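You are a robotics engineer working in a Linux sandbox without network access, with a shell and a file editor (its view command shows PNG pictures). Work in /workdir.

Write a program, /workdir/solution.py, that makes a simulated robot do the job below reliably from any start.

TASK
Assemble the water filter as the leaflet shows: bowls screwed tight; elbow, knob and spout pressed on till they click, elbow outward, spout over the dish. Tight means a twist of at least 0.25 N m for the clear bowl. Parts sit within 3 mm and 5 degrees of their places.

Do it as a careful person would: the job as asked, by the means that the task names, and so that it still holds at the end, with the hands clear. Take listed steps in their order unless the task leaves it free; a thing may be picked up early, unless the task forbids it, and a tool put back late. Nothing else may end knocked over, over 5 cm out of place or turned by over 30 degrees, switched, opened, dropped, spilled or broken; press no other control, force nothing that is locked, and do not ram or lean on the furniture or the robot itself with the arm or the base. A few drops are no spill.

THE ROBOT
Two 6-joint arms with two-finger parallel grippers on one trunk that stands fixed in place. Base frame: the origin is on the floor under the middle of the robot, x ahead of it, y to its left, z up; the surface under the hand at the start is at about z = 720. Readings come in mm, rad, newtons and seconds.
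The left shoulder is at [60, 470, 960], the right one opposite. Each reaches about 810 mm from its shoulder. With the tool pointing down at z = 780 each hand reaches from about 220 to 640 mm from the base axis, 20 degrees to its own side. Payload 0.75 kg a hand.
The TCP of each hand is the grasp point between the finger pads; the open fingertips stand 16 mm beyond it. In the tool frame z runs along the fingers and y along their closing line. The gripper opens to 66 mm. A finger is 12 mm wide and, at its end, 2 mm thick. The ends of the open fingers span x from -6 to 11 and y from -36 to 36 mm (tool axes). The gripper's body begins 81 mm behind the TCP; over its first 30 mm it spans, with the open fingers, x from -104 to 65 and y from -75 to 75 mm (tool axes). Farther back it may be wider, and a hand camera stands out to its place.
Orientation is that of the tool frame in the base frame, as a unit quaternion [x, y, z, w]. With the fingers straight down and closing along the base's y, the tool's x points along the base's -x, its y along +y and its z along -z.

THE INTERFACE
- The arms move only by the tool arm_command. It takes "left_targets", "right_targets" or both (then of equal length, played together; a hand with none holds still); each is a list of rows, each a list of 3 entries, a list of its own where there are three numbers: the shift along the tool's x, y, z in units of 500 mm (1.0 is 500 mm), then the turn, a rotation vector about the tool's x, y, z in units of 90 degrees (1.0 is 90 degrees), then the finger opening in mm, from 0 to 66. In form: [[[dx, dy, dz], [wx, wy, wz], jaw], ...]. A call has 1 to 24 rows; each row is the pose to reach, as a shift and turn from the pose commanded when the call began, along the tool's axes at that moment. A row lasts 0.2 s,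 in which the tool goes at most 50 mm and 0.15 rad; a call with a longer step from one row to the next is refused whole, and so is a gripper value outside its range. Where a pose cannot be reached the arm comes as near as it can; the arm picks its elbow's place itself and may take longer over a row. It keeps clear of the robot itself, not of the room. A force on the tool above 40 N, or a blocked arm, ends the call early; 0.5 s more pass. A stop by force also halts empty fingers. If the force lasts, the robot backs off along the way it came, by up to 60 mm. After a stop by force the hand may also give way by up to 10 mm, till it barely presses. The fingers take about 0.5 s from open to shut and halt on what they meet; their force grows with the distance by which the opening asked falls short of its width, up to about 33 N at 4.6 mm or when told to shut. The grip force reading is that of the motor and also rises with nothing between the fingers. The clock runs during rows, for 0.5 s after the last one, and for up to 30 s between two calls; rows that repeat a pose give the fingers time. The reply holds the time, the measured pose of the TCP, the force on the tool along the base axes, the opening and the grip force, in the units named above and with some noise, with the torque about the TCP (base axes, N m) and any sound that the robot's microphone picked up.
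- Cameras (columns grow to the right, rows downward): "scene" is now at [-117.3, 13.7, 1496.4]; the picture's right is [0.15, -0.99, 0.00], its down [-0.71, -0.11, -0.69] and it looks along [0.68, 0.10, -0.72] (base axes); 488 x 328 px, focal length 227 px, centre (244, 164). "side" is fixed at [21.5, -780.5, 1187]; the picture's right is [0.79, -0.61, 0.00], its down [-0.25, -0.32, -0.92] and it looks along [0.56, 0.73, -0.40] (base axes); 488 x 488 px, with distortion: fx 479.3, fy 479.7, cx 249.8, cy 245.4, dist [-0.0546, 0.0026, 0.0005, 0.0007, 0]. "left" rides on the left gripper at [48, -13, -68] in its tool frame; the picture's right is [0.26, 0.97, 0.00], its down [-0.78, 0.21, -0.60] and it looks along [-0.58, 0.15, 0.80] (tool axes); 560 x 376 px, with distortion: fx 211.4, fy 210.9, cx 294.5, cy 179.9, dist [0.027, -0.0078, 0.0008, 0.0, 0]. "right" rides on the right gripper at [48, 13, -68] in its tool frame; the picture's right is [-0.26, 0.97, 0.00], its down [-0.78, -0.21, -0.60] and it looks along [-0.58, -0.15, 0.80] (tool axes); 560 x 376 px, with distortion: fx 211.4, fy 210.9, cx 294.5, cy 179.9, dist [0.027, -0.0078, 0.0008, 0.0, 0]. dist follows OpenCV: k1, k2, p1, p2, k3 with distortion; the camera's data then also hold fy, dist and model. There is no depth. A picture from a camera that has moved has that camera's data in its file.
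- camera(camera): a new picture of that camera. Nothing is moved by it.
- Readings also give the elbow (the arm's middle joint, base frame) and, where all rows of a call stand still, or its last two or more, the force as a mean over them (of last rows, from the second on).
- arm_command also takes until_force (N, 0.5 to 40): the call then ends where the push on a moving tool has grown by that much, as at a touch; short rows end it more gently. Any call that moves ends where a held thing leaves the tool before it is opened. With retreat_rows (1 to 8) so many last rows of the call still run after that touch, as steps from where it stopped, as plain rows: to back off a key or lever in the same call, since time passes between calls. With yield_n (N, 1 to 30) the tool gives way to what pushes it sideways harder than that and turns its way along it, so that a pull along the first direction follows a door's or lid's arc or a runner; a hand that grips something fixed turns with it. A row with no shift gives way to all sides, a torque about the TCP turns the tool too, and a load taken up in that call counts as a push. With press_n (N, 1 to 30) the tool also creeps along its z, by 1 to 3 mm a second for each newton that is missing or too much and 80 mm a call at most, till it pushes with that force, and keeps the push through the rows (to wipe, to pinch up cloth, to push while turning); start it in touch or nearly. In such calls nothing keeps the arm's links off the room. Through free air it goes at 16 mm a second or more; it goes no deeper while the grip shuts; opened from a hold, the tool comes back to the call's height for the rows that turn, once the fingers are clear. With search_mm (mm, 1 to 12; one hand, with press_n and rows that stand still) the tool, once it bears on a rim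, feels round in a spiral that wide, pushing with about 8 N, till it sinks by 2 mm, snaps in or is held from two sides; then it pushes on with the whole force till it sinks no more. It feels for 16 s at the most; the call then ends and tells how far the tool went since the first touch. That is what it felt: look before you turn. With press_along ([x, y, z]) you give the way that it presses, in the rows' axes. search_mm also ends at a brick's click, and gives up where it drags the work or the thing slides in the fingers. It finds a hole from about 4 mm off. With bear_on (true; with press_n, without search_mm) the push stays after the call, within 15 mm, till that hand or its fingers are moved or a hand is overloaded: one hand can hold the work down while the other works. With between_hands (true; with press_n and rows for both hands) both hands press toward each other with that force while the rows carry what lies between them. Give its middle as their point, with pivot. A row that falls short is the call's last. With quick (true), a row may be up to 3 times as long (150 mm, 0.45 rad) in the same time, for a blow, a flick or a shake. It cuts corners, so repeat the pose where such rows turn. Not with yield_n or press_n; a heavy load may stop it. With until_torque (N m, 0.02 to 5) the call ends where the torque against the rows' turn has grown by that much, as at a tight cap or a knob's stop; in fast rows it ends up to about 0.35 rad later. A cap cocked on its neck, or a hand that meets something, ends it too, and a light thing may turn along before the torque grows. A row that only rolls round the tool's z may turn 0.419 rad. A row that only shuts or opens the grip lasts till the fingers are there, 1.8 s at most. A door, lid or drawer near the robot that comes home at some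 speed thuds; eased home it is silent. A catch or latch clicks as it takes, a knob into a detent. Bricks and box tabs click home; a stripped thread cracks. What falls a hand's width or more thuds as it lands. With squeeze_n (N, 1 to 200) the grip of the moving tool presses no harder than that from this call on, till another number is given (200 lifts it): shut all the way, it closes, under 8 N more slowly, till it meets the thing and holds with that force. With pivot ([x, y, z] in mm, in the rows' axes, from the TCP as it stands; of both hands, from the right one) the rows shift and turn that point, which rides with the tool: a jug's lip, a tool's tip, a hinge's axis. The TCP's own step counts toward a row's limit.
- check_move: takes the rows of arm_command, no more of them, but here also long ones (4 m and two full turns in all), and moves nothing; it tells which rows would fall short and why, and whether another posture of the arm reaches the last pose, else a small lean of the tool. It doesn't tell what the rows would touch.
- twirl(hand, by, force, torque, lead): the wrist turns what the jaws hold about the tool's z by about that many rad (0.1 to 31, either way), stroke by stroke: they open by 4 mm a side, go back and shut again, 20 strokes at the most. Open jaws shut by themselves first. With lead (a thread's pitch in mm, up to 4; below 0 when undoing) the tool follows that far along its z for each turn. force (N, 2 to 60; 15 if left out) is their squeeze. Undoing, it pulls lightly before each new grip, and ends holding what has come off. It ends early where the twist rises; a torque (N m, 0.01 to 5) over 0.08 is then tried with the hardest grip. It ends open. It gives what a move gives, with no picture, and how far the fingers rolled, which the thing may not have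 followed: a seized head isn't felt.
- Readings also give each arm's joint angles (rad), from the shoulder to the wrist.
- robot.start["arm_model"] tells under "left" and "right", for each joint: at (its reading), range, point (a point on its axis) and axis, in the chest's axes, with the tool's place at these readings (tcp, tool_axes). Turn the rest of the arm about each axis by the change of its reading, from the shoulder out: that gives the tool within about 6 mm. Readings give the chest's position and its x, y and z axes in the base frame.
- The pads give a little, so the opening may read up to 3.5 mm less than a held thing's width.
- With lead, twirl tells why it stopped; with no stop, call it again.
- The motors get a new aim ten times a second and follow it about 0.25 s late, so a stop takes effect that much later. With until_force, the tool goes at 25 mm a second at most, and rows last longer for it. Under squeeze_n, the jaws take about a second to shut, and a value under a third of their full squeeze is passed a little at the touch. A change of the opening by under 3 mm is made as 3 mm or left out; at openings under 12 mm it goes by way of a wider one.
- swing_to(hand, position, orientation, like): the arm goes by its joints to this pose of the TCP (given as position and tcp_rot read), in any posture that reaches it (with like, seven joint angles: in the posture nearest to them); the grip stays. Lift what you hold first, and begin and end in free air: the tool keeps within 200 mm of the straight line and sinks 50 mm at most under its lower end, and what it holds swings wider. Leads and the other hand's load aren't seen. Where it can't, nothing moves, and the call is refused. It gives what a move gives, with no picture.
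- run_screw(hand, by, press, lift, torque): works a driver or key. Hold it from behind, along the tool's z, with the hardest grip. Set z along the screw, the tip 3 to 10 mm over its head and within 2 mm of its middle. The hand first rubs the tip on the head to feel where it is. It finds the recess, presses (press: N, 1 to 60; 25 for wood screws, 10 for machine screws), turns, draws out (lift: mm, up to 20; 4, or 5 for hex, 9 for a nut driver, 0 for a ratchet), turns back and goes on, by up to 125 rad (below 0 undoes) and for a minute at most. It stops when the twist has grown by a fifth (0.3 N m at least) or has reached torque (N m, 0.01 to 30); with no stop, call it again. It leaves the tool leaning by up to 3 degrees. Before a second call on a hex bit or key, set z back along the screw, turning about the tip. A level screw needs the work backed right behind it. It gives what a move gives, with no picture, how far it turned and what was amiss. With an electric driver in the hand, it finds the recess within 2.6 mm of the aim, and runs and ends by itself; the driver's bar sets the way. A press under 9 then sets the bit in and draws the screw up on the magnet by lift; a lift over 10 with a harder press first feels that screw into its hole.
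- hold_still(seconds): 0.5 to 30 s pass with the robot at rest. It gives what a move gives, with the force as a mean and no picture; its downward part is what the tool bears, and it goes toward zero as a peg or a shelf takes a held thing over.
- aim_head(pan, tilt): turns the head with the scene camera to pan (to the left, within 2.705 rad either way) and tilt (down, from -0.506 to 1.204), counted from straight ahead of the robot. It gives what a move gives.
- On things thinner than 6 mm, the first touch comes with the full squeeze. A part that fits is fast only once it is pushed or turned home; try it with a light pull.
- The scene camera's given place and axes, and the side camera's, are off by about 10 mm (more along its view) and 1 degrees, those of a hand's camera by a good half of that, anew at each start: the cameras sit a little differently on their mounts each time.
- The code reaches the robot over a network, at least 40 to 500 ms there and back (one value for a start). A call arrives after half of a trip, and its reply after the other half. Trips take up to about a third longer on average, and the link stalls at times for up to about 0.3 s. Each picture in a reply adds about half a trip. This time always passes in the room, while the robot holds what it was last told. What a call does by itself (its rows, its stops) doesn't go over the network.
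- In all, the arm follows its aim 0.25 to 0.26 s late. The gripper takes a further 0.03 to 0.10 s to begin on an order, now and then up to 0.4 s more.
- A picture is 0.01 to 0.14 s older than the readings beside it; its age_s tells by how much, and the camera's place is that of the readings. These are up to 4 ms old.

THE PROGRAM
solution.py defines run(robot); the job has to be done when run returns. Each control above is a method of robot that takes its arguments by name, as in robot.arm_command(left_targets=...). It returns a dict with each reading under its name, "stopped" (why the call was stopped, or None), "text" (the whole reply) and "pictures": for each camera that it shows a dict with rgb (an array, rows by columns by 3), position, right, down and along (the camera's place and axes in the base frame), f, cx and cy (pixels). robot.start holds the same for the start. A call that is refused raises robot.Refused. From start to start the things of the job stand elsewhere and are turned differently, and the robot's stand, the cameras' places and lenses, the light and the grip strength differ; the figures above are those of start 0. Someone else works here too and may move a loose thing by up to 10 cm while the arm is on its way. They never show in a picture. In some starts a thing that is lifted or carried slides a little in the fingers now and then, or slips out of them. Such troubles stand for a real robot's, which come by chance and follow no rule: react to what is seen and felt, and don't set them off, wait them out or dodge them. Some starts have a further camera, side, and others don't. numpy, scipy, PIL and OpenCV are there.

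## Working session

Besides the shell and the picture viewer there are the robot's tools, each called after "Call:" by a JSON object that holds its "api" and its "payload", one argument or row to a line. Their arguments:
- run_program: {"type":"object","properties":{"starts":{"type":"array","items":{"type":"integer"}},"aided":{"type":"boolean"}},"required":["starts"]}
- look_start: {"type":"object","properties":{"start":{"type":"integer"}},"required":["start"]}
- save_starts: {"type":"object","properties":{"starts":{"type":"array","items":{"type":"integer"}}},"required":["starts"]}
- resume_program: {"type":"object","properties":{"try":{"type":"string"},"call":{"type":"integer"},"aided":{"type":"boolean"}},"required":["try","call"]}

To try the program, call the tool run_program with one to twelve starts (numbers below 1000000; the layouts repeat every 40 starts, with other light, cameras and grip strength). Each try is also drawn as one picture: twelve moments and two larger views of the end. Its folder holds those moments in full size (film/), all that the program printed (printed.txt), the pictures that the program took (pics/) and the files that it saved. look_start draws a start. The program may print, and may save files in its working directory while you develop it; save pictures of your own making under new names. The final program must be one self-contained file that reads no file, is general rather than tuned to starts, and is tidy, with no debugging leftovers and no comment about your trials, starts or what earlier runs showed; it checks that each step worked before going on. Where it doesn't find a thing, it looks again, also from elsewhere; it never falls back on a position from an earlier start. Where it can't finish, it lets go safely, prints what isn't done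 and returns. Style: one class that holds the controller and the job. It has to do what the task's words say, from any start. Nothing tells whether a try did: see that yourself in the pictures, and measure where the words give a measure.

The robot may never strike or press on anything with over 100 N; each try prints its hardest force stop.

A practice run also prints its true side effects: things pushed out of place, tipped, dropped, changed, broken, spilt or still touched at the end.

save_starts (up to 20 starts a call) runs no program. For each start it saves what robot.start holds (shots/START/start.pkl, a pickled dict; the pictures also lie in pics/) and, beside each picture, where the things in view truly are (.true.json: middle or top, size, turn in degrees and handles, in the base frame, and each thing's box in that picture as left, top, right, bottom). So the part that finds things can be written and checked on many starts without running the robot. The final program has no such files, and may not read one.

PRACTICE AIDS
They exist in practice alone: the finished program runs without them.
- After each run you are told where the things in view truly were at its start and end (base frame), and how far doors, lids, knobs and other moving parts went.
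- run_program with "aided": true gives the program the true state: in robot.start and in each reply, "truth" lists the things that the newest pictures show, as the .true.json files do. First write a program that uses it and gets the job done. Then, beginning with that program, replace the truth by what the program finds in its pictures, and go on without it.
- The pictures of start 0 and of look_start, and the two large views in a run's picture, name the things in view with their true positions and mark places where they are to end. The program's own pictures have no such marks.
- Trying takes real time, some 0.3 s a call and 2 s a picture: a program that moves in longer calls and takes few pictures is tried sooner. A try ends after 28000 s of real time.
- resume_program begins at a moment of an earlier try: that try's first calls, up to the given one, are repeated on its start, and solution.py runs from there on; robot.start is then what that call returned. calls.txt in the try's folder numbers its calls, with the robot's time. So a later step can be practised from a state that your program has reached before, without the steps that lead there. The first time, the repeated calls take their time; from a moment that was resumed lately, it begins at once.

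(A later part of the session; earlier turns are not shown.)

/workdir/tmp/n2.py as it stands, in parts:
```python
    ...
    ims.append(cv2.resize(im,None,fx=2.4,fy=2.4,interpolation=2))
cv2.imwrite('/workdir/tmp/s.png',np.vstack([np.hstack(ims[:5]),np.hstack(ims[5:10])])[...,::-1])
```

Call:
{"api": "run_program", "payload": {
  "starts": [300,301,302,303,304,305,306,307,308,309]
}}

```text
start 300: the program ran to its end; ended at 2901 s after 1631 calls; force stops 0; side effects: none; picture: runs/057_start300/film.png
truly, at the start (base frame, mm): red seal ring middle [364.0, 27.0, 734.0], turned -90.0 degrees; sediment candle middle [591.0, 177.0, 767.0], turned 104.0 degrees; red seal ring middle [362.0, -64.0, 734.0], turned -92.0 degrees; carbon candle middle [322.0, 204.0, 767.0], turned -3.0 degrees; red seal ring middle [365.0, -144.0, 734.0], turned -89.0 degrees; ceramic candle middle [345.0, 121.0, 767.0], turned 58.0 degrees; drip dish middle [369.0, -433.0, 732.0], turned 96.0 degrees; drip grid middle [368.0, -246.0, 727.0], turned 90.0 degrees; clear bowl middle [415.0, 196.0, 748.0], turned 3.0 degrees; clear bowl middle [562.0, 355.0, 748.0], turned 57.0 degrees; clear bowl middle [343.0, 305.0, 748.0], turned 115.0 degrees; blue inlet elbow middle [569.0, -186.0, 729.0], turned -16.0 degrees; green knob middle [563.0, -115.0, 730.0], turned 23.0 degrees; chrome spout middle [635.0, -494.0, 730.0], turned -43.0 degrees; filter base middle [475.0, -98.0, 746.0], turned -90.0 degrees
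truly, at the end (base frame, mm): red seal ring middle [471.0, 28.0, 750.0], turned -135.0 degrees; sediment candle middle [471.0, 28.0, 795.0], turned 88.0 degrees; red seal ring middle [465.0, -146.0, 750.0], turned -8.0 degrees; carbon candle middle [468.0, -58.0, 795.0], turned 144.0 degrees; red seal ring middle [468.0, -59.0, 750.0], turned -138.0 degrees; ceramic candle middle [465.0, -146.0, 795.0], turned 82.0 degrees; drip dish middle [460.0, -290.0, 743.0], turned 131.0 degrees; drip grid middle [460.0, -290.0, 756.0], turned 133.0 degrees; clear bowl middle [465.0, -146.0, 801.0], turned -47.0 degrees; clear bowl middle [471.0, 28.0, 801.0], turned 68.0 degrees; clear bowl middle [468.0, -59.0, 801.0], turned 143.0 degrees; blue inlet elbow middle [473.0, 101.0, 765.0], turned -92.0 degrees; green knob middle [434.0, -218.0, 759.0], turned 64.0 degrees; chrome spout middle [452.0, -220.0, 744.0], turned -118.0 degrees
Mishap: the knob is not where it was.
A bowl is tight: the wrist read 0.52 N m.
A bowl is tight: the wrist read 0.51 N m.
A bowl is tight: the wrist read 0.54 N m.
Mishap: no hand can bring the spout to its seat.
Mishap: no hand can bring the spout to its seat.
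Mishap: the spout is not where it was.
Mishap: no hand can bring the spout to its seat.
Mishap: the fingers missed the spout.
Mishap: no hand can bring the spout to its seat.
Mishap: no hand can bring the spout to its seat.
Mishap: the spout is not where it was.
Mishap: no hand can bring the spout to its seat.
Mishap: the spout is not where it was.
Mishap: no hand can bring the spout to its seat.
Stopped: no hand can bring the spout to its seat. Not fitted: spout.

start 301: the program ran to its end; ended at 1564 s after 803 calls; force stops 0; side effects: none; picture: runs/057_start301/film.png
truly, at the start (base frame, mm): red seal ring middle [367.0, 167.0, 734.0], turned -93.0 degrees; sediment candle middle [369.0, 369.0, 767.0], turned -67.0 degrees; red seal ring middle [364.0, 90.0, 734.0], turned -90.0 degrees; carbon candle middle [387.0, 465.0, 767.0], turned 50.0 degrees; red seal ring middle [364.0, 3.0, 734.0], turned -90.0 degrees; ceramic candle middle [580.0, 123.0, 767.0], turned 138.0 degrees; drip dish middle [677.0, -222.0, 732.0], turned -171.0 degrees; drip grid middle [446.0, -242.0, 727.0], turned -136.0 degrees; clear bowl middle [651.0, 415.0, 748.0], turned -158.0 degrees; clear bowl middle [347.0, 253.0, 748.0], turned -167.0 degrees; clear bowl middle [473.0, 342.0, 748.0], turned 134.0 degrees; blue inlet elbow middle [581.0, -118.0, 729.0], turned 129.0 degrees; green knob middle [579.0, -45.0, 730.0], turned 64.0 degrees; chrome spout middle [334.0, -261.0, 726.0], turned 65.0 degrees; filter base middle [475.0, 52.0, 746.0], turned -90.0 degrees; leaflet middle [741.0, 121.0, 853.0], turned -85.0 degrees
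truly, at the end (base frame, mm): red seal ring middle [458.0, 106.0, 750.0], turned -59.0 degrees; sediment candle middle [460.0, 193.0, 795.0], turned -98.0 degrees; red seal ring middle [460.0, 193.0, 750.0], turned 49.0 degrees; carbon candle middle [457.0, 105.0, 795.0], turned -2.0 degrees; red seal ring middle [454.0, 18.0, 750.0], turned -90.0 degrees; ceramic candle middle [455.0, 19.0, 795.0], turned -132.0 degrees; drip dish middle [450.0, -126.0, 743.0], turned -98.0 degrees; drip grid middle [450.0, -127.0, 756.0], turned -98.0 degrees; clear bowl middle [459.0, 193.0, 801.0], turned -171.0 degrees; clear bowl middle [454.0, 19.0, 801.0], turned -156.0 degrees; clear bowl middle [457.0, 106.0, 801.0], turned 174.0 degrees; blue inlet elbow middle [462.0, 266.0, 765.0], turned -93.0 degrees; green knob middle [424.0, -53.0, 759.0], turned 33.0 degrees; chrome spout middle [465.0, -88.0, 827.0], turned -92.0 degrees
A bowl is tight: the wrist read 0.49 N m.
A bowl is tight: the wrist read 0.53 N m.
A bowl is tight: the wrist read 0.48 N m.
The filter is assembled.

start 302: the program ran to its end; ended at 2025 s after 950 calls; force stops 1, the hardest at 40 N; side effects: none; picture: runs/057_start302/film.png
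truly, at the start (base frame, mm): red seal ring middle [268.0, 182.0, 734.0], turned -89.0 degrees; sediment candle middle [536.0, 495.0, 767.0], turned 127.0 degrees; red seal ring middle [262.0, 94.0, 734.0], turned -89.0 degrees; carbon candle middle [313.0, 448.0, 767.0], turned -134.0 degrees; red seal ring middle [260.0, 0.0, 734.0], turned -89.0 degrees; ceramic candle middle [286.0, 336.0, 767.0], turned 158.0 degrees; drip dish middle [542.0, -244.0, 732.0], turned 164.0 degrees; drip grid middle [260.0, -131.0, 727.0], turned 141.0 degrees; clear bowl middle [553.0, 374.0, 748.0], turned 113.0 degrees; clear bowl middle [415.0, 497.0, 748.0], turned 172.0 degrees; clear bowl middle [394.0, 380.0, 748.0], turned -87.0 degrees; blue inlet elbow middle [378.0, -388.0, 729.0], turned -116.0 degrees; green knob middle [472.0, -66.0, 730.0], turned -116.0 degrees; chrome spout middle [266.0, -299.0, 730.0], turned 173.0 degrees; filter base middle [375.0, 52.0, 746.0], turned -90.0 degrees; leaflet middle [667.0, 72.0, 853.0], turned -100.0 degrees
truly, at the end (base frame, mm): red seal ring middle [367.0, 193.0, 750.0], turned -64.0 degrees; sediment candle middle [366.0, 192.0, 795.0], turned 82.0 degrees; red seal ring middle [365.0, 18.0, 750.0], turned -143.0 degrees; carbon candle middle [366.0, 106.0, 795.0], turned 165.0 degrees; red seal ring middle [365.0, 105.0, 750.0], turned -149.0 degrees; ceramic candle middle [365.0, 18.0, 795.0], turned 13.0 degrees; drip dish middle [364.0, -125.0, 743.0], turned -172.0 degrees; drip grid middle [363.0, -126.0, 756.0], turned 156.0 degrees; clear bowl middle [366.0, 192.0, 801.0], turned 39.0 degrees; clear bowl middle [365.0, 18.0, 801.0], turned 164.0 degrees; clear bowl middle [366.0, 105.0, 801.0], turned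 -155.0 degrees; blue inlet elbow middle [367.0, 265.0, 765.0], turned -89.0 degrees; green knob middle [336.0, -55.0, 759.0], turned -99.0 degrees; chrome spout middle [378.0, -89.0, 827.0], turned -90.0 degrees
A bowl is tight: the wrist read 0.53 N m.
A bowl is tight: the wrist read 0.54 N m.
Mishap: stopped in row 5 (left hand): the force on the tool passed its limit at 40 N (the readings are from after the stop); the commanded pose is now the measured one.
Mishap: the load has slipped out of the fingers.
A bowl is tight: the wrist read 0.52 N m.
Mishap: the load has slipped out of the fingers.
The filter is assembled.

start 303: the program ran to its end; ended at 1439 s after 797 calls; force stops 0; side effects: none; picture: runs/057_start303/film.png
truly, at the start (base frame, mm): red seal ring middle [311.0, 17.0, 734.0], turned -91.0 degrees; sediment candle middle [543.0, 87.0, 767.0], turned -45.0 degrees; red seal ring middle [314.0, -60.0, 734.0], turned -90.0 degrees; carbon candle middle [413.0, 351.0, 767.0], turned 145.0 degrees; red seal ring middle [316.0, -155.0, 734.0], turned -89.0 degrees; ceramic candle middle [314.0, 174.0, 767.0], turned 145.0 degrees; drip dish middle [426.0, -523.0, 732.0], turned 68.0 degrees; drip grid middle [331.0, -496.0, 727.0], turned -11.0 degrees; clear bowl middle [432.0, 206.0, 748.0], turned -19.0 degrees; clear bowl middle [610.0, 189.0, 748.0], turned 22.0 degrees; clear bowl middle [526.0, -30.0, 748.0], turned -120.0 degrees; blue inlet elbow middle [307.0, -302.0, 729.0], turned 49.0 degrees; green knob middle [517.0, -162.0, 730.0], turned -175.0 degrees; chrome spout middle [688.0, -372.0, 730.0], turned 12.0 degrees; filter base middle [425.0, -98.0, 746.0], turned -90.0 degrees; leaflet middle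 [719.0, -108.0, 853.0], turned -82.0 degrees
truly, at the end (base frame, mm): red seal ring middle [411.0, 39.0, 750.0], turned -36.0 degrees; sediment candle middle [411.0, 39.0, 795.0], turned -71.0 degrees; red seal ring middle [415.0, -47.0, 750.0], turned 115.0 degrees; carbon candle middle [414.0, -48.0, 795.0], turned -123.0 degrees; red seal ring middle [418.0, -134.0, 750.0], turned -46.0 degrees; ceramic candle middle [419.0, -135.0, 795.0], turned -170.0 degrees; drip dish middle [424.0, -279.0, 743.0], turned 116.0 degrees; drip grid middle [424.0, -279.0, 756.0], turned 65.0 degrees; clear bowl middle [411.0, 39.0, 801.0], turned 138.0 degrees; clear bowl middle [418.0, -135.0, 801.0], turned -32.0 degrees; clear bowl middle [414.0, -48.0, 801.0], turned -180.0 degrees; blue inlet elbow middle [407.0, 112.0, 765.0], turned -86.0 degrees; green knob middle [393.0, -209.0, 759.0], turned -158.0 degrees; chrome spout middle [437.0, -241.0, 827.0], turned -87.0 degrees
A bowl is tight: the wrist read 0.60 N m.
A bowl is tight: the wrist read 0.50 N m.
A bowl is tight: the wrist read 0.51 N m.
The filter is assembled.

start 304: the program ran to its end; ended at 1548 s after 845 calls; force stops 0; side effects: none; picture: runs/057_start304/film.png
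truly, at the start (base frame, mm): red seal ring middle [364.0, 127.0, 734.0], turned -90.0 degrees; sediment candle middle [459.0, 289.0, 767.0], turned -124.0 degrees; red seal ring middle [364.0, 45.0, 734.0], turned -95.0 degrees; carbon candle middle [393.0, 369.0, 767.0], turned -84.0 degrees; red seal ring middle [364.0, -47.0, 734.0], turned -90.0 degrees; ceramic candle middle [353.0, 247.0, 767.0], turned -122.0 degrees; drip dish middle [386.0, -282.0, 732.0], turned 163.0 degrees; drip grid middle [683.0, -346.0, 727.0], turned -6.0 degrees; clear bowl middle [607.0, 266.0, 748.0], turned 71.0 degrees; clear bowl middle [487.0, 376.0, 748.0], turned -87.0 degrees; clear bowl middle [628.0, 397.0, 748.0], turned -71.0 degrees; blue inlet elbow middle [346.0, -142.0, 729.0], turned -64.0 degrees; green knob middle [427.0, -369.0, 730.0], turned -150.0 degrees; chrome spout middle [565.0, -386.0, 734.0], turned -75.0 degrees; filter base middle [475.0, 2.0, 746.0], turned -90.0 degrees; leaflet middle [715.0, -41.0, 853.0], turned -89.0 degrees
truly, at the end (base frame, mm): red seal ring middle [463.0, 52.0, 750.0], turned 48.0 degrees; sediment candle middle [461.0, 139.0, 795.0], turned 166.0 degrees; red seal ring middle [461.0, 140.0, 750.0], turned 49.0 degrees; carbon candle middle [462.0, 52.0, 795.0], turned 4.0 degrees; red seal ring middle [463.0, -35.0, 750.0], turned -49.0 degrees; ceramic candle middle [462.0, -35.0, 795.0], turned 49.0 degrees; drip dish middle [463.0, -178.0, 743.0], turned 177.0 degrees; drip grid middle [464.0, -178.0, 756.0], turned -25.0 degrees; clear bowl middle [462.0, 52.0, 801.0], turned -154.0 degrees; clear bowl middle [462.0, 139.0, 801.0], turned -78.0 degrees; clear bowl middle [462.0, -35.0, 801.0], turned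 146.0 degrees; blue inlet elbow middle [462.0, 213.0, 765.0], turned -89.0 degrees; green knob middle [435.0, -108.0, 759.0], turned -69.0 degrees; chrome spout middle [477.0, -142.0, 827.0], turned -89.0 degrees
A bowl is tight: the wrist read 0.49 N m.
A bowl is tight: the wrist read 0.51 N m.
A bowl is tight: the wrist read 0.62 N m.
The filter is assembled.

start 305: the program ran to its end; ended at 1625 s after 885 calls; force stops 0; side effects: none; picture: runs/057_start305/film.png
truly, at the start (base frame, mm): red seal ring middle [264.0, 27.0, 734.0], turned -90.0 degrees; sediment candle middle [491.0, 9.0, 767.0], turned 120.0 degrees; red seal ring middle [265.0, -54.0, 734.0], turned -90.0 degrees; carbon candle middle [310.0, 198.0, 767.0], turned -4.0 degrees; red seal ring middle [264.0, -147.0, 734.0], turned -90.0 degrees; ceramic candle middle [491.0, 196.0, 767.0], turned 9.0 degrees; drip dish middle [601.0, -407.0, 732.0], turned 174.0 degrees; drip grid middle [251.0, -261.0, 727.0], turned 125.0 degrees; clear bowl middle [613.0, 277.0, 748.0], turned -174.0 degrees; clear bowl middle [447.0, 410.0, 748.0], turned -153.0 degrees; clear bowl middle [401.0, 229.0, 748.0], turned 126.0 degrees; blue inlet elbow middle [509.0, -257.0, 729.0], turned -133.0 degrees; green knob middle [292.0, -478.0, 730.0], turned -122.0 degrees; chrome spout middle [427.0, -459.0, 735.0], turned -126.0 degrees; leaflet middle [646.0, -95.0, 853.0], turned -89.0 degrees; filter base middle [375.0, -98.0, 746.0], turned -90.0 degrees
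truly, at the end (base frame, mm): red seal ring middle [371.0, 33.0, 750.0], turned -151.0 degrees; sediment candle middle [370.0, 32.0, 795.0], turned 143.0 degrees; red seal ring middle [365.0, -142.0, 750.0], turned 5.0 degrees; carbon candle middle [368.0, -55.0, 795.0], turned 95.0 degrees; red seal ring middle [369.0, -55.0, 750.0], turned -32.0 degrees; ceramic candle middle [366.0, -142.0, 795.0], turned 83.0 degrees; drip dish middle [362.0, -286.0, 743.0], turned -168.0 degrees; drip grid middle [362.0, -285.0, 756.0], turned 157.0 degrees; clear bowl middle [370.0, 32.0, 801.0], turned 99.0 degrees; clear bowl middle [368.0, -55.0, 801.0], turned 176.0 degrees; clear bowl middle [365.0, -142.0, 801.0], turned 162.0 degrees; blue inlet elbow middle [372.0, 105.0, 765.0], turned -91.0 degrees; green knob middle [335.0, -214.0, 759.0], turned -125.0 degrees; chrome spout middle [376.0, -249.0, 827.0], turned -92.0 degrees
A bowl is tight: the wrist read 0.48 N m.
A bowl is tight: the wrist read 0.49 N m.
Mishap: the bowl does not show where it should in the fingers.
A bowl is tight: the wrist read 0.49 N m.
Mishap: the knob is not where it was.
The filter is assembled.

start 306: the program ran to its end; ended at 1475 s after 887 calls; force stops 0; side effects: none; picture: runs/057_start306/film.png
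truly, at the start (base frame, mm): red seal ring middle [368.0, 29.0, 734.0], turned -89.0 degrees; sediment candle middle [641.0, 291.0, 767.0], turned 150.0 degrees; red seal ring middle [364.0, -60.0, 734.0], turned -90.0 degrees; carbon candle middle [617.0, 187.0, 767.0], turned 79.0 degrees; red seal ring middle [364.0, -147.0, 734.0], turned -90.0 degrees; ceramic candle middle [340.0, 307.0, 767.0], turned 31.0 degrees; drip dish middle [366.0, -422.0, 732.0], turned -52.0 degrees; drip grid middle [746.0, -412.0, 727.0], turned 88.0 degrees; clear bowl middle [387.0, 194.0, 748.0], turned -45.0 degrees; clear bowl middle [456.0, 365.0, 748.0], turned 124.0 degrees; clear bowl middle [551.0, 165.0, 748.0], turned -62.0 degrees; blue inlet elbow middle [440.0, -439.0, 729.0], turned 28.0 degrees; green knob middle [338.0, -303.0, 730.0], turned 44.0 degrees; chrome spout middle [545.0, -294.0, 730.0], turned 100.0 degrees; filter base middle [475.0, -98.0, 746.0], turned -90.0 degrees; leaflet middle [722.0, -106.0, 853.0], turned -91.0 degrees
truly, at the end (base frame, mm): red seal ring middle [473.0, 31.0, 750.0], turned -58.0 degrees; sediment candle middle [472.0, 31.0, 795.0], turned 112.0 degrees; red seal ring middle [471.0, -56.0, 750.0], turned 148.0 degrees; carbon candle middle [470.0, -55.0, 795.0], turned 42.0 degrees; red seal ring middle [467.0, -142.0, 750.0], turned -62.0 degrees; ceramic candle middle [467.0, -142.0, 795.0], turned -62.0 degrees; drip dish middle [464.0, -287.0, 743.0], turned -28.0 degrees; drip grid middle [464.0, -288.0, 756.0], turned 151.0 degrees; clear bowl middle [470.0, -55.0, 801.0], turned 158.0 degrees; clear bowl middle [472.0, 32.0, 801.0], turned 175.0 degrees; clear bowl middle [468.0, -142.0, 801.0], turned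 122.0 degrees; blue inlet elbow middle [474.0, 105.0, 765.0], turned -91.0 degrees; green knob middle [438.0, -215.0, 759.0], turned 61.0 degrees; chrome spout middle [478.0, -249.0, 827.0], turned -92.0 degrees
A bowl is tight: the wrist read 0.49 N m.
A bowl is tight: the wrist read 0.55 N m.
A bowl is tight: the wrist read 0.48 N m.
The filter is assembled.

start 307: the program ran to its end; ended at 1345 s after 783 calls; force stops 0; side effects: none; picture: runs/057_start307/film.png
truly, at the start (base frame, mm): red seal ring middle [268.0, 121.0, 734.0], turned -90.0 degrees; sediment candle middle [381.0, 492.0, 767.0], turned -74.0 degrees; red seal ring middle [264.0, 40.0, 734.0], turned -90.0 degrees; carbon candle middle [291.0, 436.0, 767.0], turned -91.0 degrees; red seal ring middle [263.0, -53.0, 734.0], turned -88.0 degrees; ceramic candle middle [424.0, 274.0, 767.0], turned 120.0 degrees; drip dish middle [410.0, -272.0, 732.0], turned -114.0 degrees; drip grid middle [563.0, -307.0, 727.0], turned 84.0 degrees; clear bowl middle [262.0, 301.0, 748.0], turned 131.0 degrees; clear bowl middle [424.0, 364.0, 748.0], turned 17.0 degrees; clear bowl middle [634.0, 301.0, 748.0], turned 57.0 degrees; blue inlet elbow middle [343.0, -275.0, 729.0], turned 93.0 degrees; green knob middle [496.0, -120.0, 730.0], turned 170.0 degrees; chrome spout middle [428.0, -424.0, 733.0], turned 164.0 degrees; filter base middle [375.0, 2.0, 746.0], turned -90.0 degrees; leaflet middle [666.0, -22.0, 853.0], turned -79.0 degrees
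truly, at the end (base frame, mm): red seal ring middle [365.0, 140.0, 750.0], turned 137.0 degrees; sediment candle middle [365.0, 139.0, 795.0], turned -117.0 degrees; red seal ring middle [365.0, 53.0, 750.0], turned -151.0 degrees; carbon candle middle [365.0, 52.0, 795.0], turned 168.0 degrees; red seal ring middle [365.0, -35.0, 750.0], turned -30.0 degrees; ceramic candle middle [365.0, -35.0, 795.0], turned -141.0 degrees; drip dish middle [364.0, -178.0, 743.0], turned -99.0 degrees; drip grid middle [361.0, -179.0, 760.0], turned 155.0 degrees; clear bowl middle [364.0, -35.0, 801.0], turned 77.0 degrees; clear bowl middle [365.0, 139.0, 801.0], turned 55.0 degrees; clear bowl middle [365.0, 52.0, 801.0], turned -154.0 degrees; blue inlet elbow middle [365.0, 213.0, 765.0], turned -91.0 degrees; green knob middle [336.0, -107.0, 759.0], turned -178.0 degrees; chrome spout middle [378.0, -141.0, 827.0], turned -90.0 degrees
A bowl is tight: the wrist read 0.49 N m.
A bowl is tight: the wrist read 0.52 N m.
Mishap: the bowl is not where it was.
A bowl is tight: the wrist read 0.50 N m.
The filter is assembled.

start 308: the program ran to its end; ended at 1792 s after 919 calls; force stops 0; side effects: none; picture: runs/057_start308/film.png
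truly, at the start (base frame, mm): red seal ring middle [312.0, -16.0, 734.0], turned -91.0 degrees; sediment candle middle [283.0, 173.0, 767.0], turned -134.0 degrees; red seal ring middle [315.0, -103.0, 734.0], turned -86.0 degrees; carbon candle middle [528.0, 279.0, 767.0], turned 132.0 degrees; red seal ring middle [314.0, -197.0, 734.0], turned -90.0 degrees; ceramic candle middle [524.0, 78.0, 767.0], turned 117.0 degrees; drip dish middle [536.0, -195.0, 732.0], turned 117.0 degrees; drip grid middle [308.0, -508.0, 727.0], turned -97.0 degrees; clear bowl middle [388.0, 162.0, 748.0], turned -33.0 degrees; clear bowl middle [532.0, 182.0, 748.0], turned 83.0 degrees; clear bowl middle [406.0, 309.0, 748.0], turned -14.0 degrees; blue inlet elbow middle [428.0, -580.0, 729.0], turned 58.0 degrees; green knob middle [516.0, -342.0, 730.0], turned -68.0 degrees; chrome spout middle [650.0, -478.0, 730.0], turned 168.0 degrees; filter base middle [425.0, -148.0, 746.0], turned -90.0 degrees
truly, at the end (base frame, mm): red seal ring middle [419.0, -188.0, 750.0], turned -60.0 degrees; sediment candle middle [416.0, -15.0, 795.0], turned 113.0 degrees; red seal ring middle [417.0, -102.0, 750.0], turned -42.0 degrees; carbon candle middle [418.0, -102.0, 795.0], turned 159.0 degrees; red seal ring middle [415.0, -16.0, 750.0], turned -51.0 degrees; ceramic candle middle [418.0, -189.0, 795.0], turned 54.0 degrees; drip dish middle [423.0, -333.0, 743.0], turned 120.0 degrees; drip grid middle [423.0, -333.0, 756.0], turned -26.0 degrees; clear bowl middle [419.0, -189.0, 801.0], turned -34.0 degrees; clear bowl middle [416.0, -15.0, 801.0], turned -39.0 degrees; clear bowl middle [417.0, -102.0, 801.0], turned 145.0 degrees; blue inlet elbow middle [414.0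, 58.0, 765.0], turned -89.0 degrees; green knob middle [393.0, -263.0, 759.0], turned -64.0 degrees; chrome spout middle [435.0, -296.0, 827.0], turned -89.0 degrees
Mishap: the load has slipped out of the fingers.
A bowl is tight: the wrist read 0.53 N m.
A bowl is tight: the wrist read 0.53 N m.
A bowl is tight: the wrist read 0.49 N m.
The filter is assembled.

start 309: the program ran to its end; ended at 1437 s after 825 calls; force stops 0; side effects: none; picture: runs/057_start309/film.png
truly, at the start (base frame, mm): red seal ring middle [363.0, 82.0, 734.0], turned -93.0 degrees; sediment candle middle [566.0, 317.0, 767.0], turned -5.0 degrees; red seal ring middle [361.0, -7.0, 734.0], turned -88.0 degrees; carbon candle middle [336.0, 201.0, 767.0], turned 105.0 degrees; red seal ring middle [361.0, -100.0, 734.0], turned -90.0 degrees; ceramic candle middle [599.0, 31.0, 767.0], turned 113.0 degrees; drip dish middle [590.0, -88.0, 732.0], turned -159.0 degrees; drip grid middle [487.0, -390.0, 727.0], turned 163.0 degrees; clear bowl middle [688.0, 265.0, 748.0], turned -178.0 degrees; clear bowl middle [476.0, 287.0, 748.0], turned -71.0 degrees; clear bowl middle [589.0, 181.0, 769.0], turned -73.0 degrees; blue inlet elbow middle [577.0, -228.0, 729.0], turned 68.0 degrees; green knob middle [292.0, -215.0, 730.0], turned 10.0 degrees; chrome spout middle [643.0, -436.0, 733.0], turned -115.0 degrees; filter base middle [475.0, -48.0, 746.0], turned -90.0 degrees; leaflet middle [772.0, -82.0, 853.0], turned -96.0 degrees
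truly, at the end (base frame, mm): red seal ring middle [458.0, 93.0, 750.0], turned 33.0 degrees; sediment candle middle [457.0, 92.0, 795.0], turned -34.0 degrees; red seal ring middle [457.0, 5.0, 750.0], turned -140.0 degrees; carbon candle middle [457.0, 5.0, 795.0], turned -90.0 degrees; red seal ring middle [457.0, -81.0, 750.0], turned -135.0 degrees; ceramic candle middle [457.0, -82.0, 795.0], turned 147.0 degrees; drip dish middle [457.0, -226.0, 743.0], turned -131.0 degrees; drip grid middle [457.0, -227.0, 756.0], turned -159.0 degrees; clear bowl middle [457.0, 5.0, 801.0], turned 177.0 degrees; clear bowl middle [457.0, -82.0, 801.0], turned 160.0 degrees; clear bowl middle [457.0, 92.0, 801.0], turned -100.0 degrees; blue inlet elbow middle [457.0, 165.0, 765.0], turned -89.0 degrees; green knob middle [429.0, -155.0, 759.0], turned -83.0 degrees; chrome spout middle [471.0, -188.0, 827.0], turned -91.0 degrees
A bowl is tight: the wrist read 0.57 N m.
A bowl is tight: the wrist read 0.54 N m.
A bowl is tight: the wrist read 0.50 N m.
Mishap: the knob is not where it was.
The filter is assembled.
```

```bash
cd /workdir; ls runs/057_start307/pics | tail -32 | tr '\n' ' '; ls runs/057_start307 runs/057_start307/film; tail -8 runs/057_start307/calls.txt
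```

```text
770_right.json 770_right.png 772_right.json 772_right.png 777_right.json 777_right.png 782_left.json 782_left.png 783_right.json 783_right.png 798_left.json 798_left.png 805_right.json 805_right.png 807_right.json 807_right.png 810_right.json 810_right.png 812_right.json 812_right.png 814_right.json 814_right.png 820_right.json 820_right.png 823_right.json 823_right.png 832_right.json 832_right.png 834_right.json 834_right.png 837_right.json 837_right.png runs/057_start307:
calls.txt
film
film.png
pics
printed.txt
solution.py

runs/057_start307/film:
00_0s.png
01_36s.png
02_86s.png
03_151s.png
04_218s.png
05_303s.png
06_472s.png
07_656s.png
08_818s.png
09_960s.png
10_1182s.png
11_1345s.png
776 1330.1 s camera
777 1335.6 s arm_command
778 1337.0 s arm_command
779 1337.0 s camera
780 1342.4 s arm_command
781 1343.2 s swing_to
782 1344.0 s arm_command
783 1344.8 s arm_command
```

View /workdir/runs/057_start300/film.png

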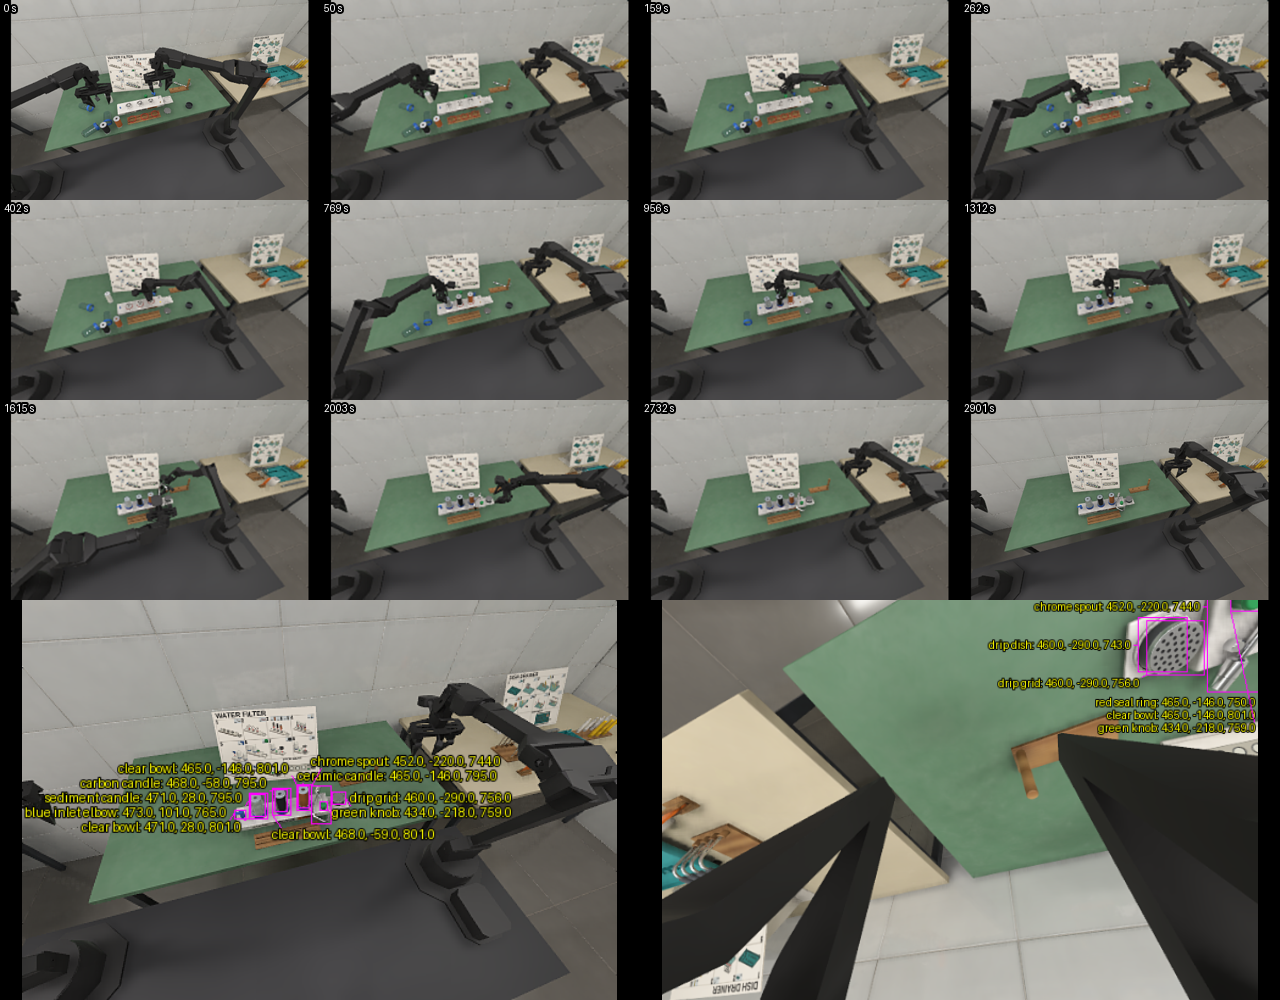

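```bash
cd /workdir && cat > tmp/pp.py <<'EOF'
import cv2,glob,sys,numpy as np,re
# pp.py RUN scale cols list | first-last call : sheet of the program's own pictures, by call number
run,sc,cols=sys.argv[1],float(sys.argv[2]),int(sys.argv[3])
calls=[l.split() for l in open(f'/workdir/runs/{run}/calls.txt')]
cams=[(int(c[0]),c[1]) for c in calls if c[3]=='camera']
F=sorted((f for f in glob.glob(f'/workdir/runs/{run}/pics/*.png') if not f.split('/')[-1].startswith('000')),key=lambda f:int(f.split('/')[-1].split('_')[0]))
assert len(F)==len(cams),(len(F),len(cams))
want=set()
for s in sys.argv[4].split(','):
    a,_,b=s.partition('-'); want|=set(range(int(a),int(b or a)+1))
ims=[]
for (n,t),f in zip(cams,F):
    if n in want:
        im=cv2.imread(f)[::-1,::-1]
        if len(sys.argv)>5: x0,y0,x1,y1=map(int,sys.argv[5].split(',')); im=im[y0:y1,x0:x1]
        im=cv2.resize(im,None,fx=sc,fy=sc,interpolation=cv2.INTER_AREA if sc<1 else cv2.INTER_CUBIC); cv2.putText(im,f'#{n} {t}s {f.split("/")[-1][:-4]}',(4,14),0,.45,(0,255,255),1); ims.append(im)
while len(ims)%cols: ims.append(0*ims[0])
cv2.imwrite('/workdir/tmp/s.png',np.vstack([np.hstack(ims[i:i+cols]) for i in range(0,len(ims),cols)]))
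EOF
awk '$2>1540 && $2<1760 {printf "%s:%s:%s ", $1,$2,substr($4,1,3)}' runs/057_start300/calls.txt; echo; awk '$1>640 && $4=="camera" {printf "%s:%s ", $1,$2}' runs/057_start307/calls.txt; ls runs/057_start300/pics/*.png | wc -l; grep -c camera runs/057_start300/calls.txt
```

```text
866:1540.8:arm 867:1541.7:arm 868:1542.5:arm 869:1544.0:arm 870:1545.8:arm 871:1548.0:arm 872:1549.8:arm 873:1550.7:swi 874:1550.9:cam 875:1555.9:arm 876:1556.1:cam 877:1557.8:arm 878:1558.0:cam 879:1559.8:arm 880:1560.8:arm 881:1561.7:arm 882:1562.5:arm 883:1563.4:arm 884:1564.3:arm 885:1565.2:arm 886:1566.3:arm 887:1568.0:arm 888:1568.2:cam 889:1573.9:arm 890:1575.7:arm 891:1575.9:cam 892:1576.8:arm 893:1578.7:arm 894:1579.5:arm 895:1581.6:arm 896:1583.9:arm 897:1585.8:arm 898:1586.7:swi 899:1593.0:arm 900:1595.2:arm 901:1595.4:cam 902:1597.2:arm 903:1597.4:cam 904:1599.2:arm 905:1600.0:arm 906:1601.1:arm 907:1602.8:arm 908:1602.9:cam 909:1608.8:arm 910:1610.3:arm 911:1615.5:arm 912:1615.6:cam 913:1616.0:cam 914:1617.0:arm 915:1618.3:arm 916:1619.2:arm 917:1620.0:arm 918:1622.5:arm 919:1623.8:arm 920:1624.6:swi 921:1625.9:arm 922:1626.8:arm 923:1627.6:arm 924:1628.5:arm 925:1629.3:arm 926:1630.2:arm 927:1631.0:arm 928:1632.5:arm 929:1635.0:arm 930:1647.5:arm 931:1664.9:arm 932:1665.1:cam 933:1666.8:arm 934:1667.7:swi 935:1673.0:arm 936:1673.9:swi 937:1676.4:arm 938:1681.1:arm 939:1681.2:cam 940:1681.6:cam 941:1683.2:arm 942:1684.5:arm 943:1685.3:arm 944:1686.3:arm 945:1688.8:arm 946:1690.3:arm 947:1691.2:swi 948:1692.5:arm 949:1693.4:arm 950:1694.2:arm 951:1695.1:arm 952:1696.0:arm 953:1696.9:arm 954:1697.8:arm 955:1699.2:arm 956:1701.7:arm 957:1701.9:cam 958:1704.6:arm 959:1706.5:arm 960:1707.3:swi 961:1712.3:arm 962:1713.2:swi 963:1717.9:arm 964:1718.1:cam 965:1722.0:arm 966:1722.2:cam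 967:1727.7:arm 968:1729.6:arm 969:1729.8:cam 970:1735.0:arm 971:1735.2:cam 972:1738.3:arm 973:1738.5:cam 974:1742.4:arm 975:1742.5:cam 976:1746.1:arm 977:1746.3:cam 978:1750.0:arm 979:1750.1:cam 980:1755.7:arm 981:1757.4:arm 982:1757.5:cam 
648:1141.9 650:1144.8 652:1146.3 658:1153.0 660:1156.3 669:1166.5 671:1170.6 673:1172.3 678:1178.0 680:1182.4 690:1193.7 693:1203.2 695:1204.7 701:1210.6 704:1219.1 714:1234.1 716:1235.9 721:1241.0 725:1252.3 726:1252.6 741:1277.1 748:1290.3 750:1294.1 753:1301.0 755:1305.9 757:1307.5 762:1312.6 765:1314.4 774:1326.2 776:1330.1 779:1337.0 494
490
```

```bash
cd /workdir && python3 tmp/pp.py 057_start300 0.55 4 901-969
```

```text
(no output)
```

View /workdir/tmp/s.png

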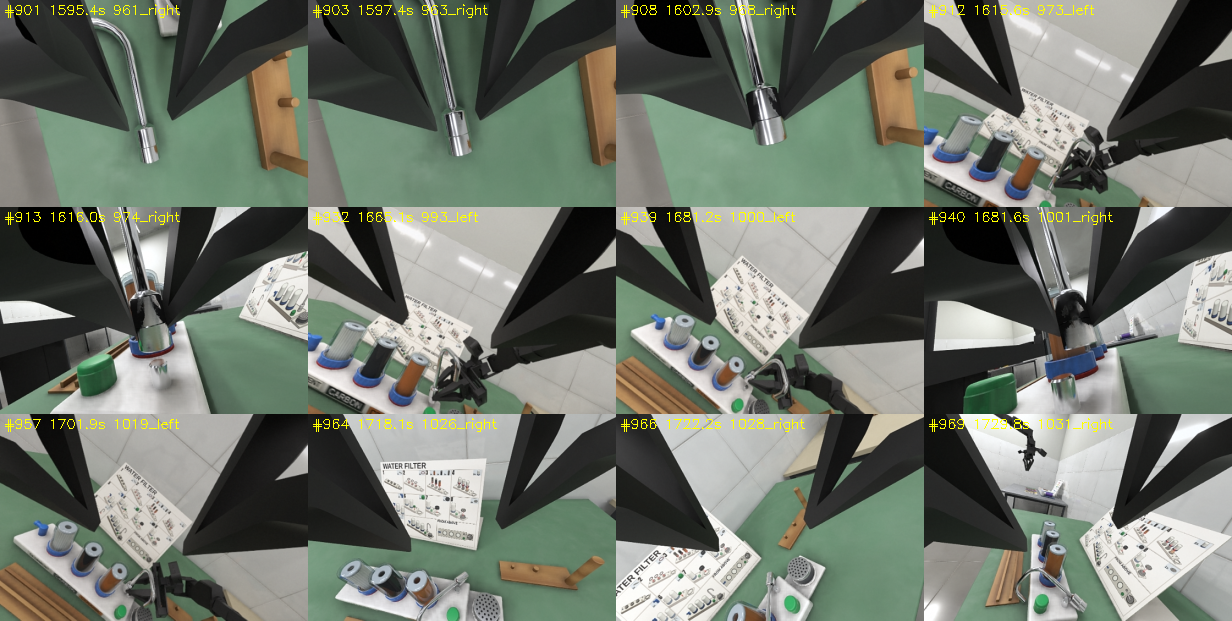

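```bash
cd /workdir && python3 tmp/pp.py 057_start300 2.0 3 912,932,939,957 215,190,425,376 && cp tmp/s.png tmp/a.png && python3 tmp/pp.py 057_start300 2.0 2 913,940 170,130,380,376 && python3 -c "
import cv2,numpy as np
a=cv2.imread('tmp/a.png'); b=cv2.imread('tmp/s.png')
o=np.zeros((372+492,1260,3),np.uint8); o[:372]=a[:372]; o[372:744,:420]=a[372:,:420]; o[372:,420:]=b; cv2.imwrite('tmp/s.png',o)"
```

```text
(no output)
```

View /workdir/tmp/s.png

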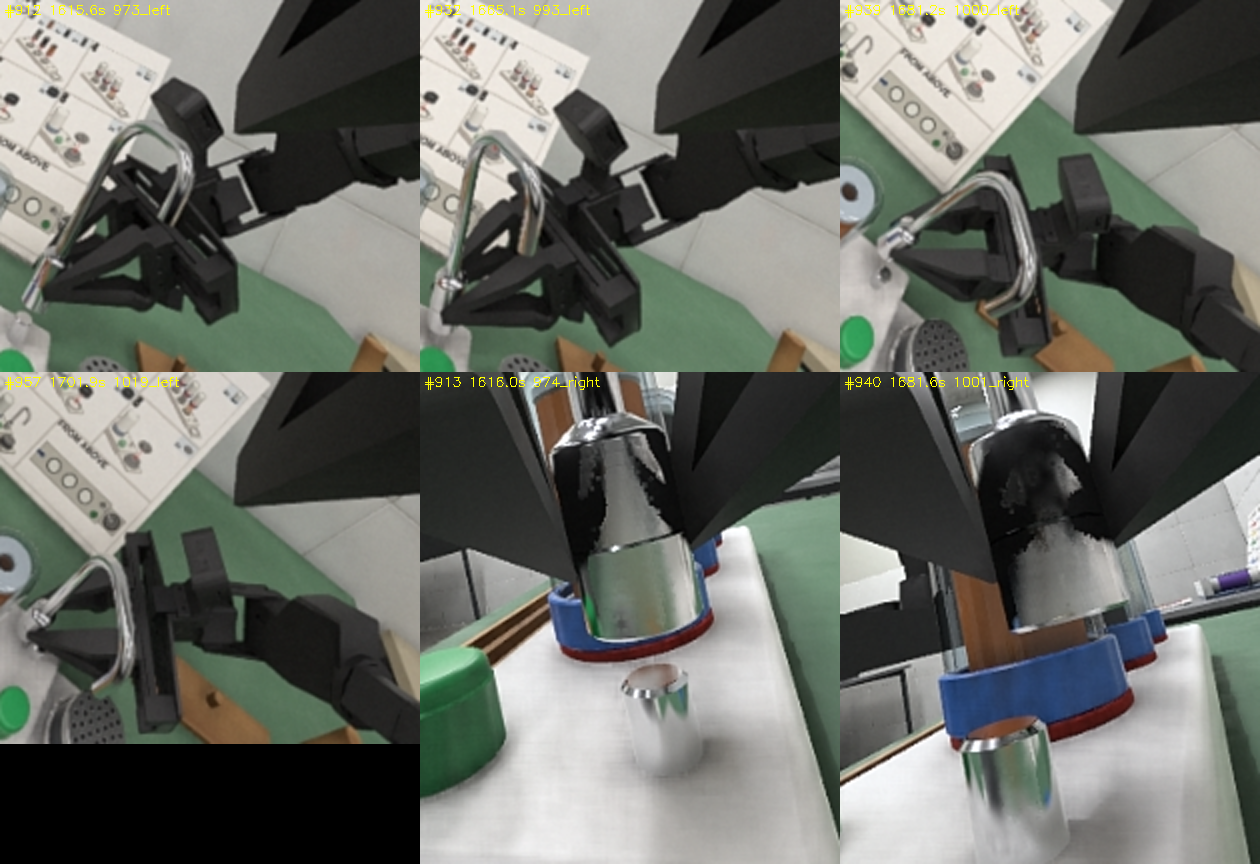

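```bash
cd /workdir && python3 tmp/pp.py 057_start307 1.4 3 678,680,690,774-779 130,110,430,330
```

```text
(no output)
```

View /workdir/tmp/s.png

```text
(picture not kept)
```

```bash
cd /workdir && awk '$1>=677 && $1<=692 {printf "%s:%s:%s ", $1,$2,substr($4,1,3)}' runs/057_start307/calls.txt; echo; for d in runs/05[56]_*; do echo -n "${d#runs/05}: "; grep -E "lowered grid|inspect grid" $d/log.txt | awk '!s[$1$2]++' | tail -n +2 | sed -E 's/^#[0-9]+ (.)[a-z]+ grid ([^[]*)\[([^]]*)\].*/\1 \2(\3)/' | tr '\n' ' ' | cut -c1-170; echo; done | grep .
```

```text
677:1177.9:arm 678:1178.0:cam 679:1182.3:arm 680:1182.4:cam 681:1183.5:arm 682:1184.7:arm 683:1185.4:arm 684:1186.2:arm 685:1187.8:arm 686:1189.6:arm 687:1191.0:arm 688:1192.8:arm 689:1193.7:swi 690:1193.7:cam 691:1201.7:arm 692:1203.1:arm 
5_start280: l (2.61 -0.37 -1.65 0.14 -0.35 -0.23) i 0.90 46 (-0.39 0.17 0.72 0.29 -0.84 -0.01) 
5_start281: l (-1.70 -0.03 -1.25 0.09 -0.18 0.05) i 0.91 48 (0.11 0.25 -1.45 0.09 0.32 0.02) 
5_start282: l (0.36 -0.75 -1.09 -0.14 0.07 0.19) i 0.78 40 (-0.03 -0.32 -1.30 0.20 0.28 -0.01) 
5_start283: l (-1.11 0.14 0.00 0.05 -0.16 -0.15) i 0.94 49 (-0.45 -0.26 -2.59 0.04 -0.05 -0.00) 
5_start284: l (0.31 0.36 -1.34 -0.69 -0.33 0.05) i 0.82 37 (-0.29 -0.25 -2.01 0.36 0.02 -0.00) 
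5_start285: l (1.70 0.39 -1.04 0.58 0.19 -0.39) i 0.98 57 (0.88 -0.29 -2.22 0.76 0.24 -0.00) 
5_start286: l (0.98 0.84 -0.79 0.22 -0.74 0.19) i 0.84 43 (-0.07 0.47 -1.54 0.05 0.18 0.05) 
5_start287: l (1.75 -0.33 -0.70 0.09 0.29 -0.11) i 0.82 41 (0.05 0.95 0.31 -0.19 0.01 0.15) 
5_start288: l (-0.49 0.74 3.2 0.22 0.32 -0.08) i 0.84 42 (-0.31 0.36 0.78 -0.03 -0.44 -0.00) 
5_start289: l (-0.56 0.96 3.8 -0.31 -0.32 0.69) i 0.77 36 (-0.35 0.05 -2.05 -0.03 -0.02 0.00) 
6_start190: l (0.57 0.16 -1.41 0.16 -0.01 -0.09) i 0.80 39 (-0.17 -0.34 1.17 0.02 -0.41 0.01) 
6_start191: l (0.94 0.14 -1.34 -0.00 -0.64 -0.25) i 0.92 54 (0.08 0.06 -1.96 -0.02 0.11 0.00) 
6_start195: l (1.38 -0.02 -0.73 0.55 -0.31 -0.20) i 0.96 52 (0.42 -0.24 -1.84 0.07 0.33 0.19) 
6_start226: l (1.05 -0.86 4.8 0.60 -0.59 0.19) l (0.57 2.02 -0.68 1.49 -1.00 -0.21) i 0.95 54 (-0.12 -0.04 -1.41 0.33 0.12 0.00) 
6_start280: l (1.10 0.30 -0.45 -0.38 -0.20 -0.07) i 0.92 49 (-0.08 0.31 -0.98 0.12 0.42 -0.16) 
6_start281: l (0.17 0.23 -0.74 0.40 -0.67 0.13) i 0.87 46 (0.03 1.14 -0.96 -0.32 0.48 1.19) 
6_start284: l (0.05 -0.12 4.0 -0.39 0.09 0.26) l (2.82 -2.45 -1.40 -0.11 -0.13 1.42) i 0.78 38 (0.21 0.60 0.86 -0.17 -0.07 0.00) 
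6_start285: l (3.8 0.08 2.39 0.22 -0.52 0.26) i 0.93 54 (-0.05 0.16 -1.81 0.50 -0.12 0.26) 
6_start288: l (-1.06 0.25 -1.44 -0.42 0.11 -0.15) i 0.96 50 (-0.71 -0.39 -1.91 0.29 -0.32 0.01) 
6_start289: l (0.16 1.10 -0.23 0.34 -0.48 0.09) i 0.82 42 (0.34 -0.49 -1.20 0.21 0.31 0.04) 
```

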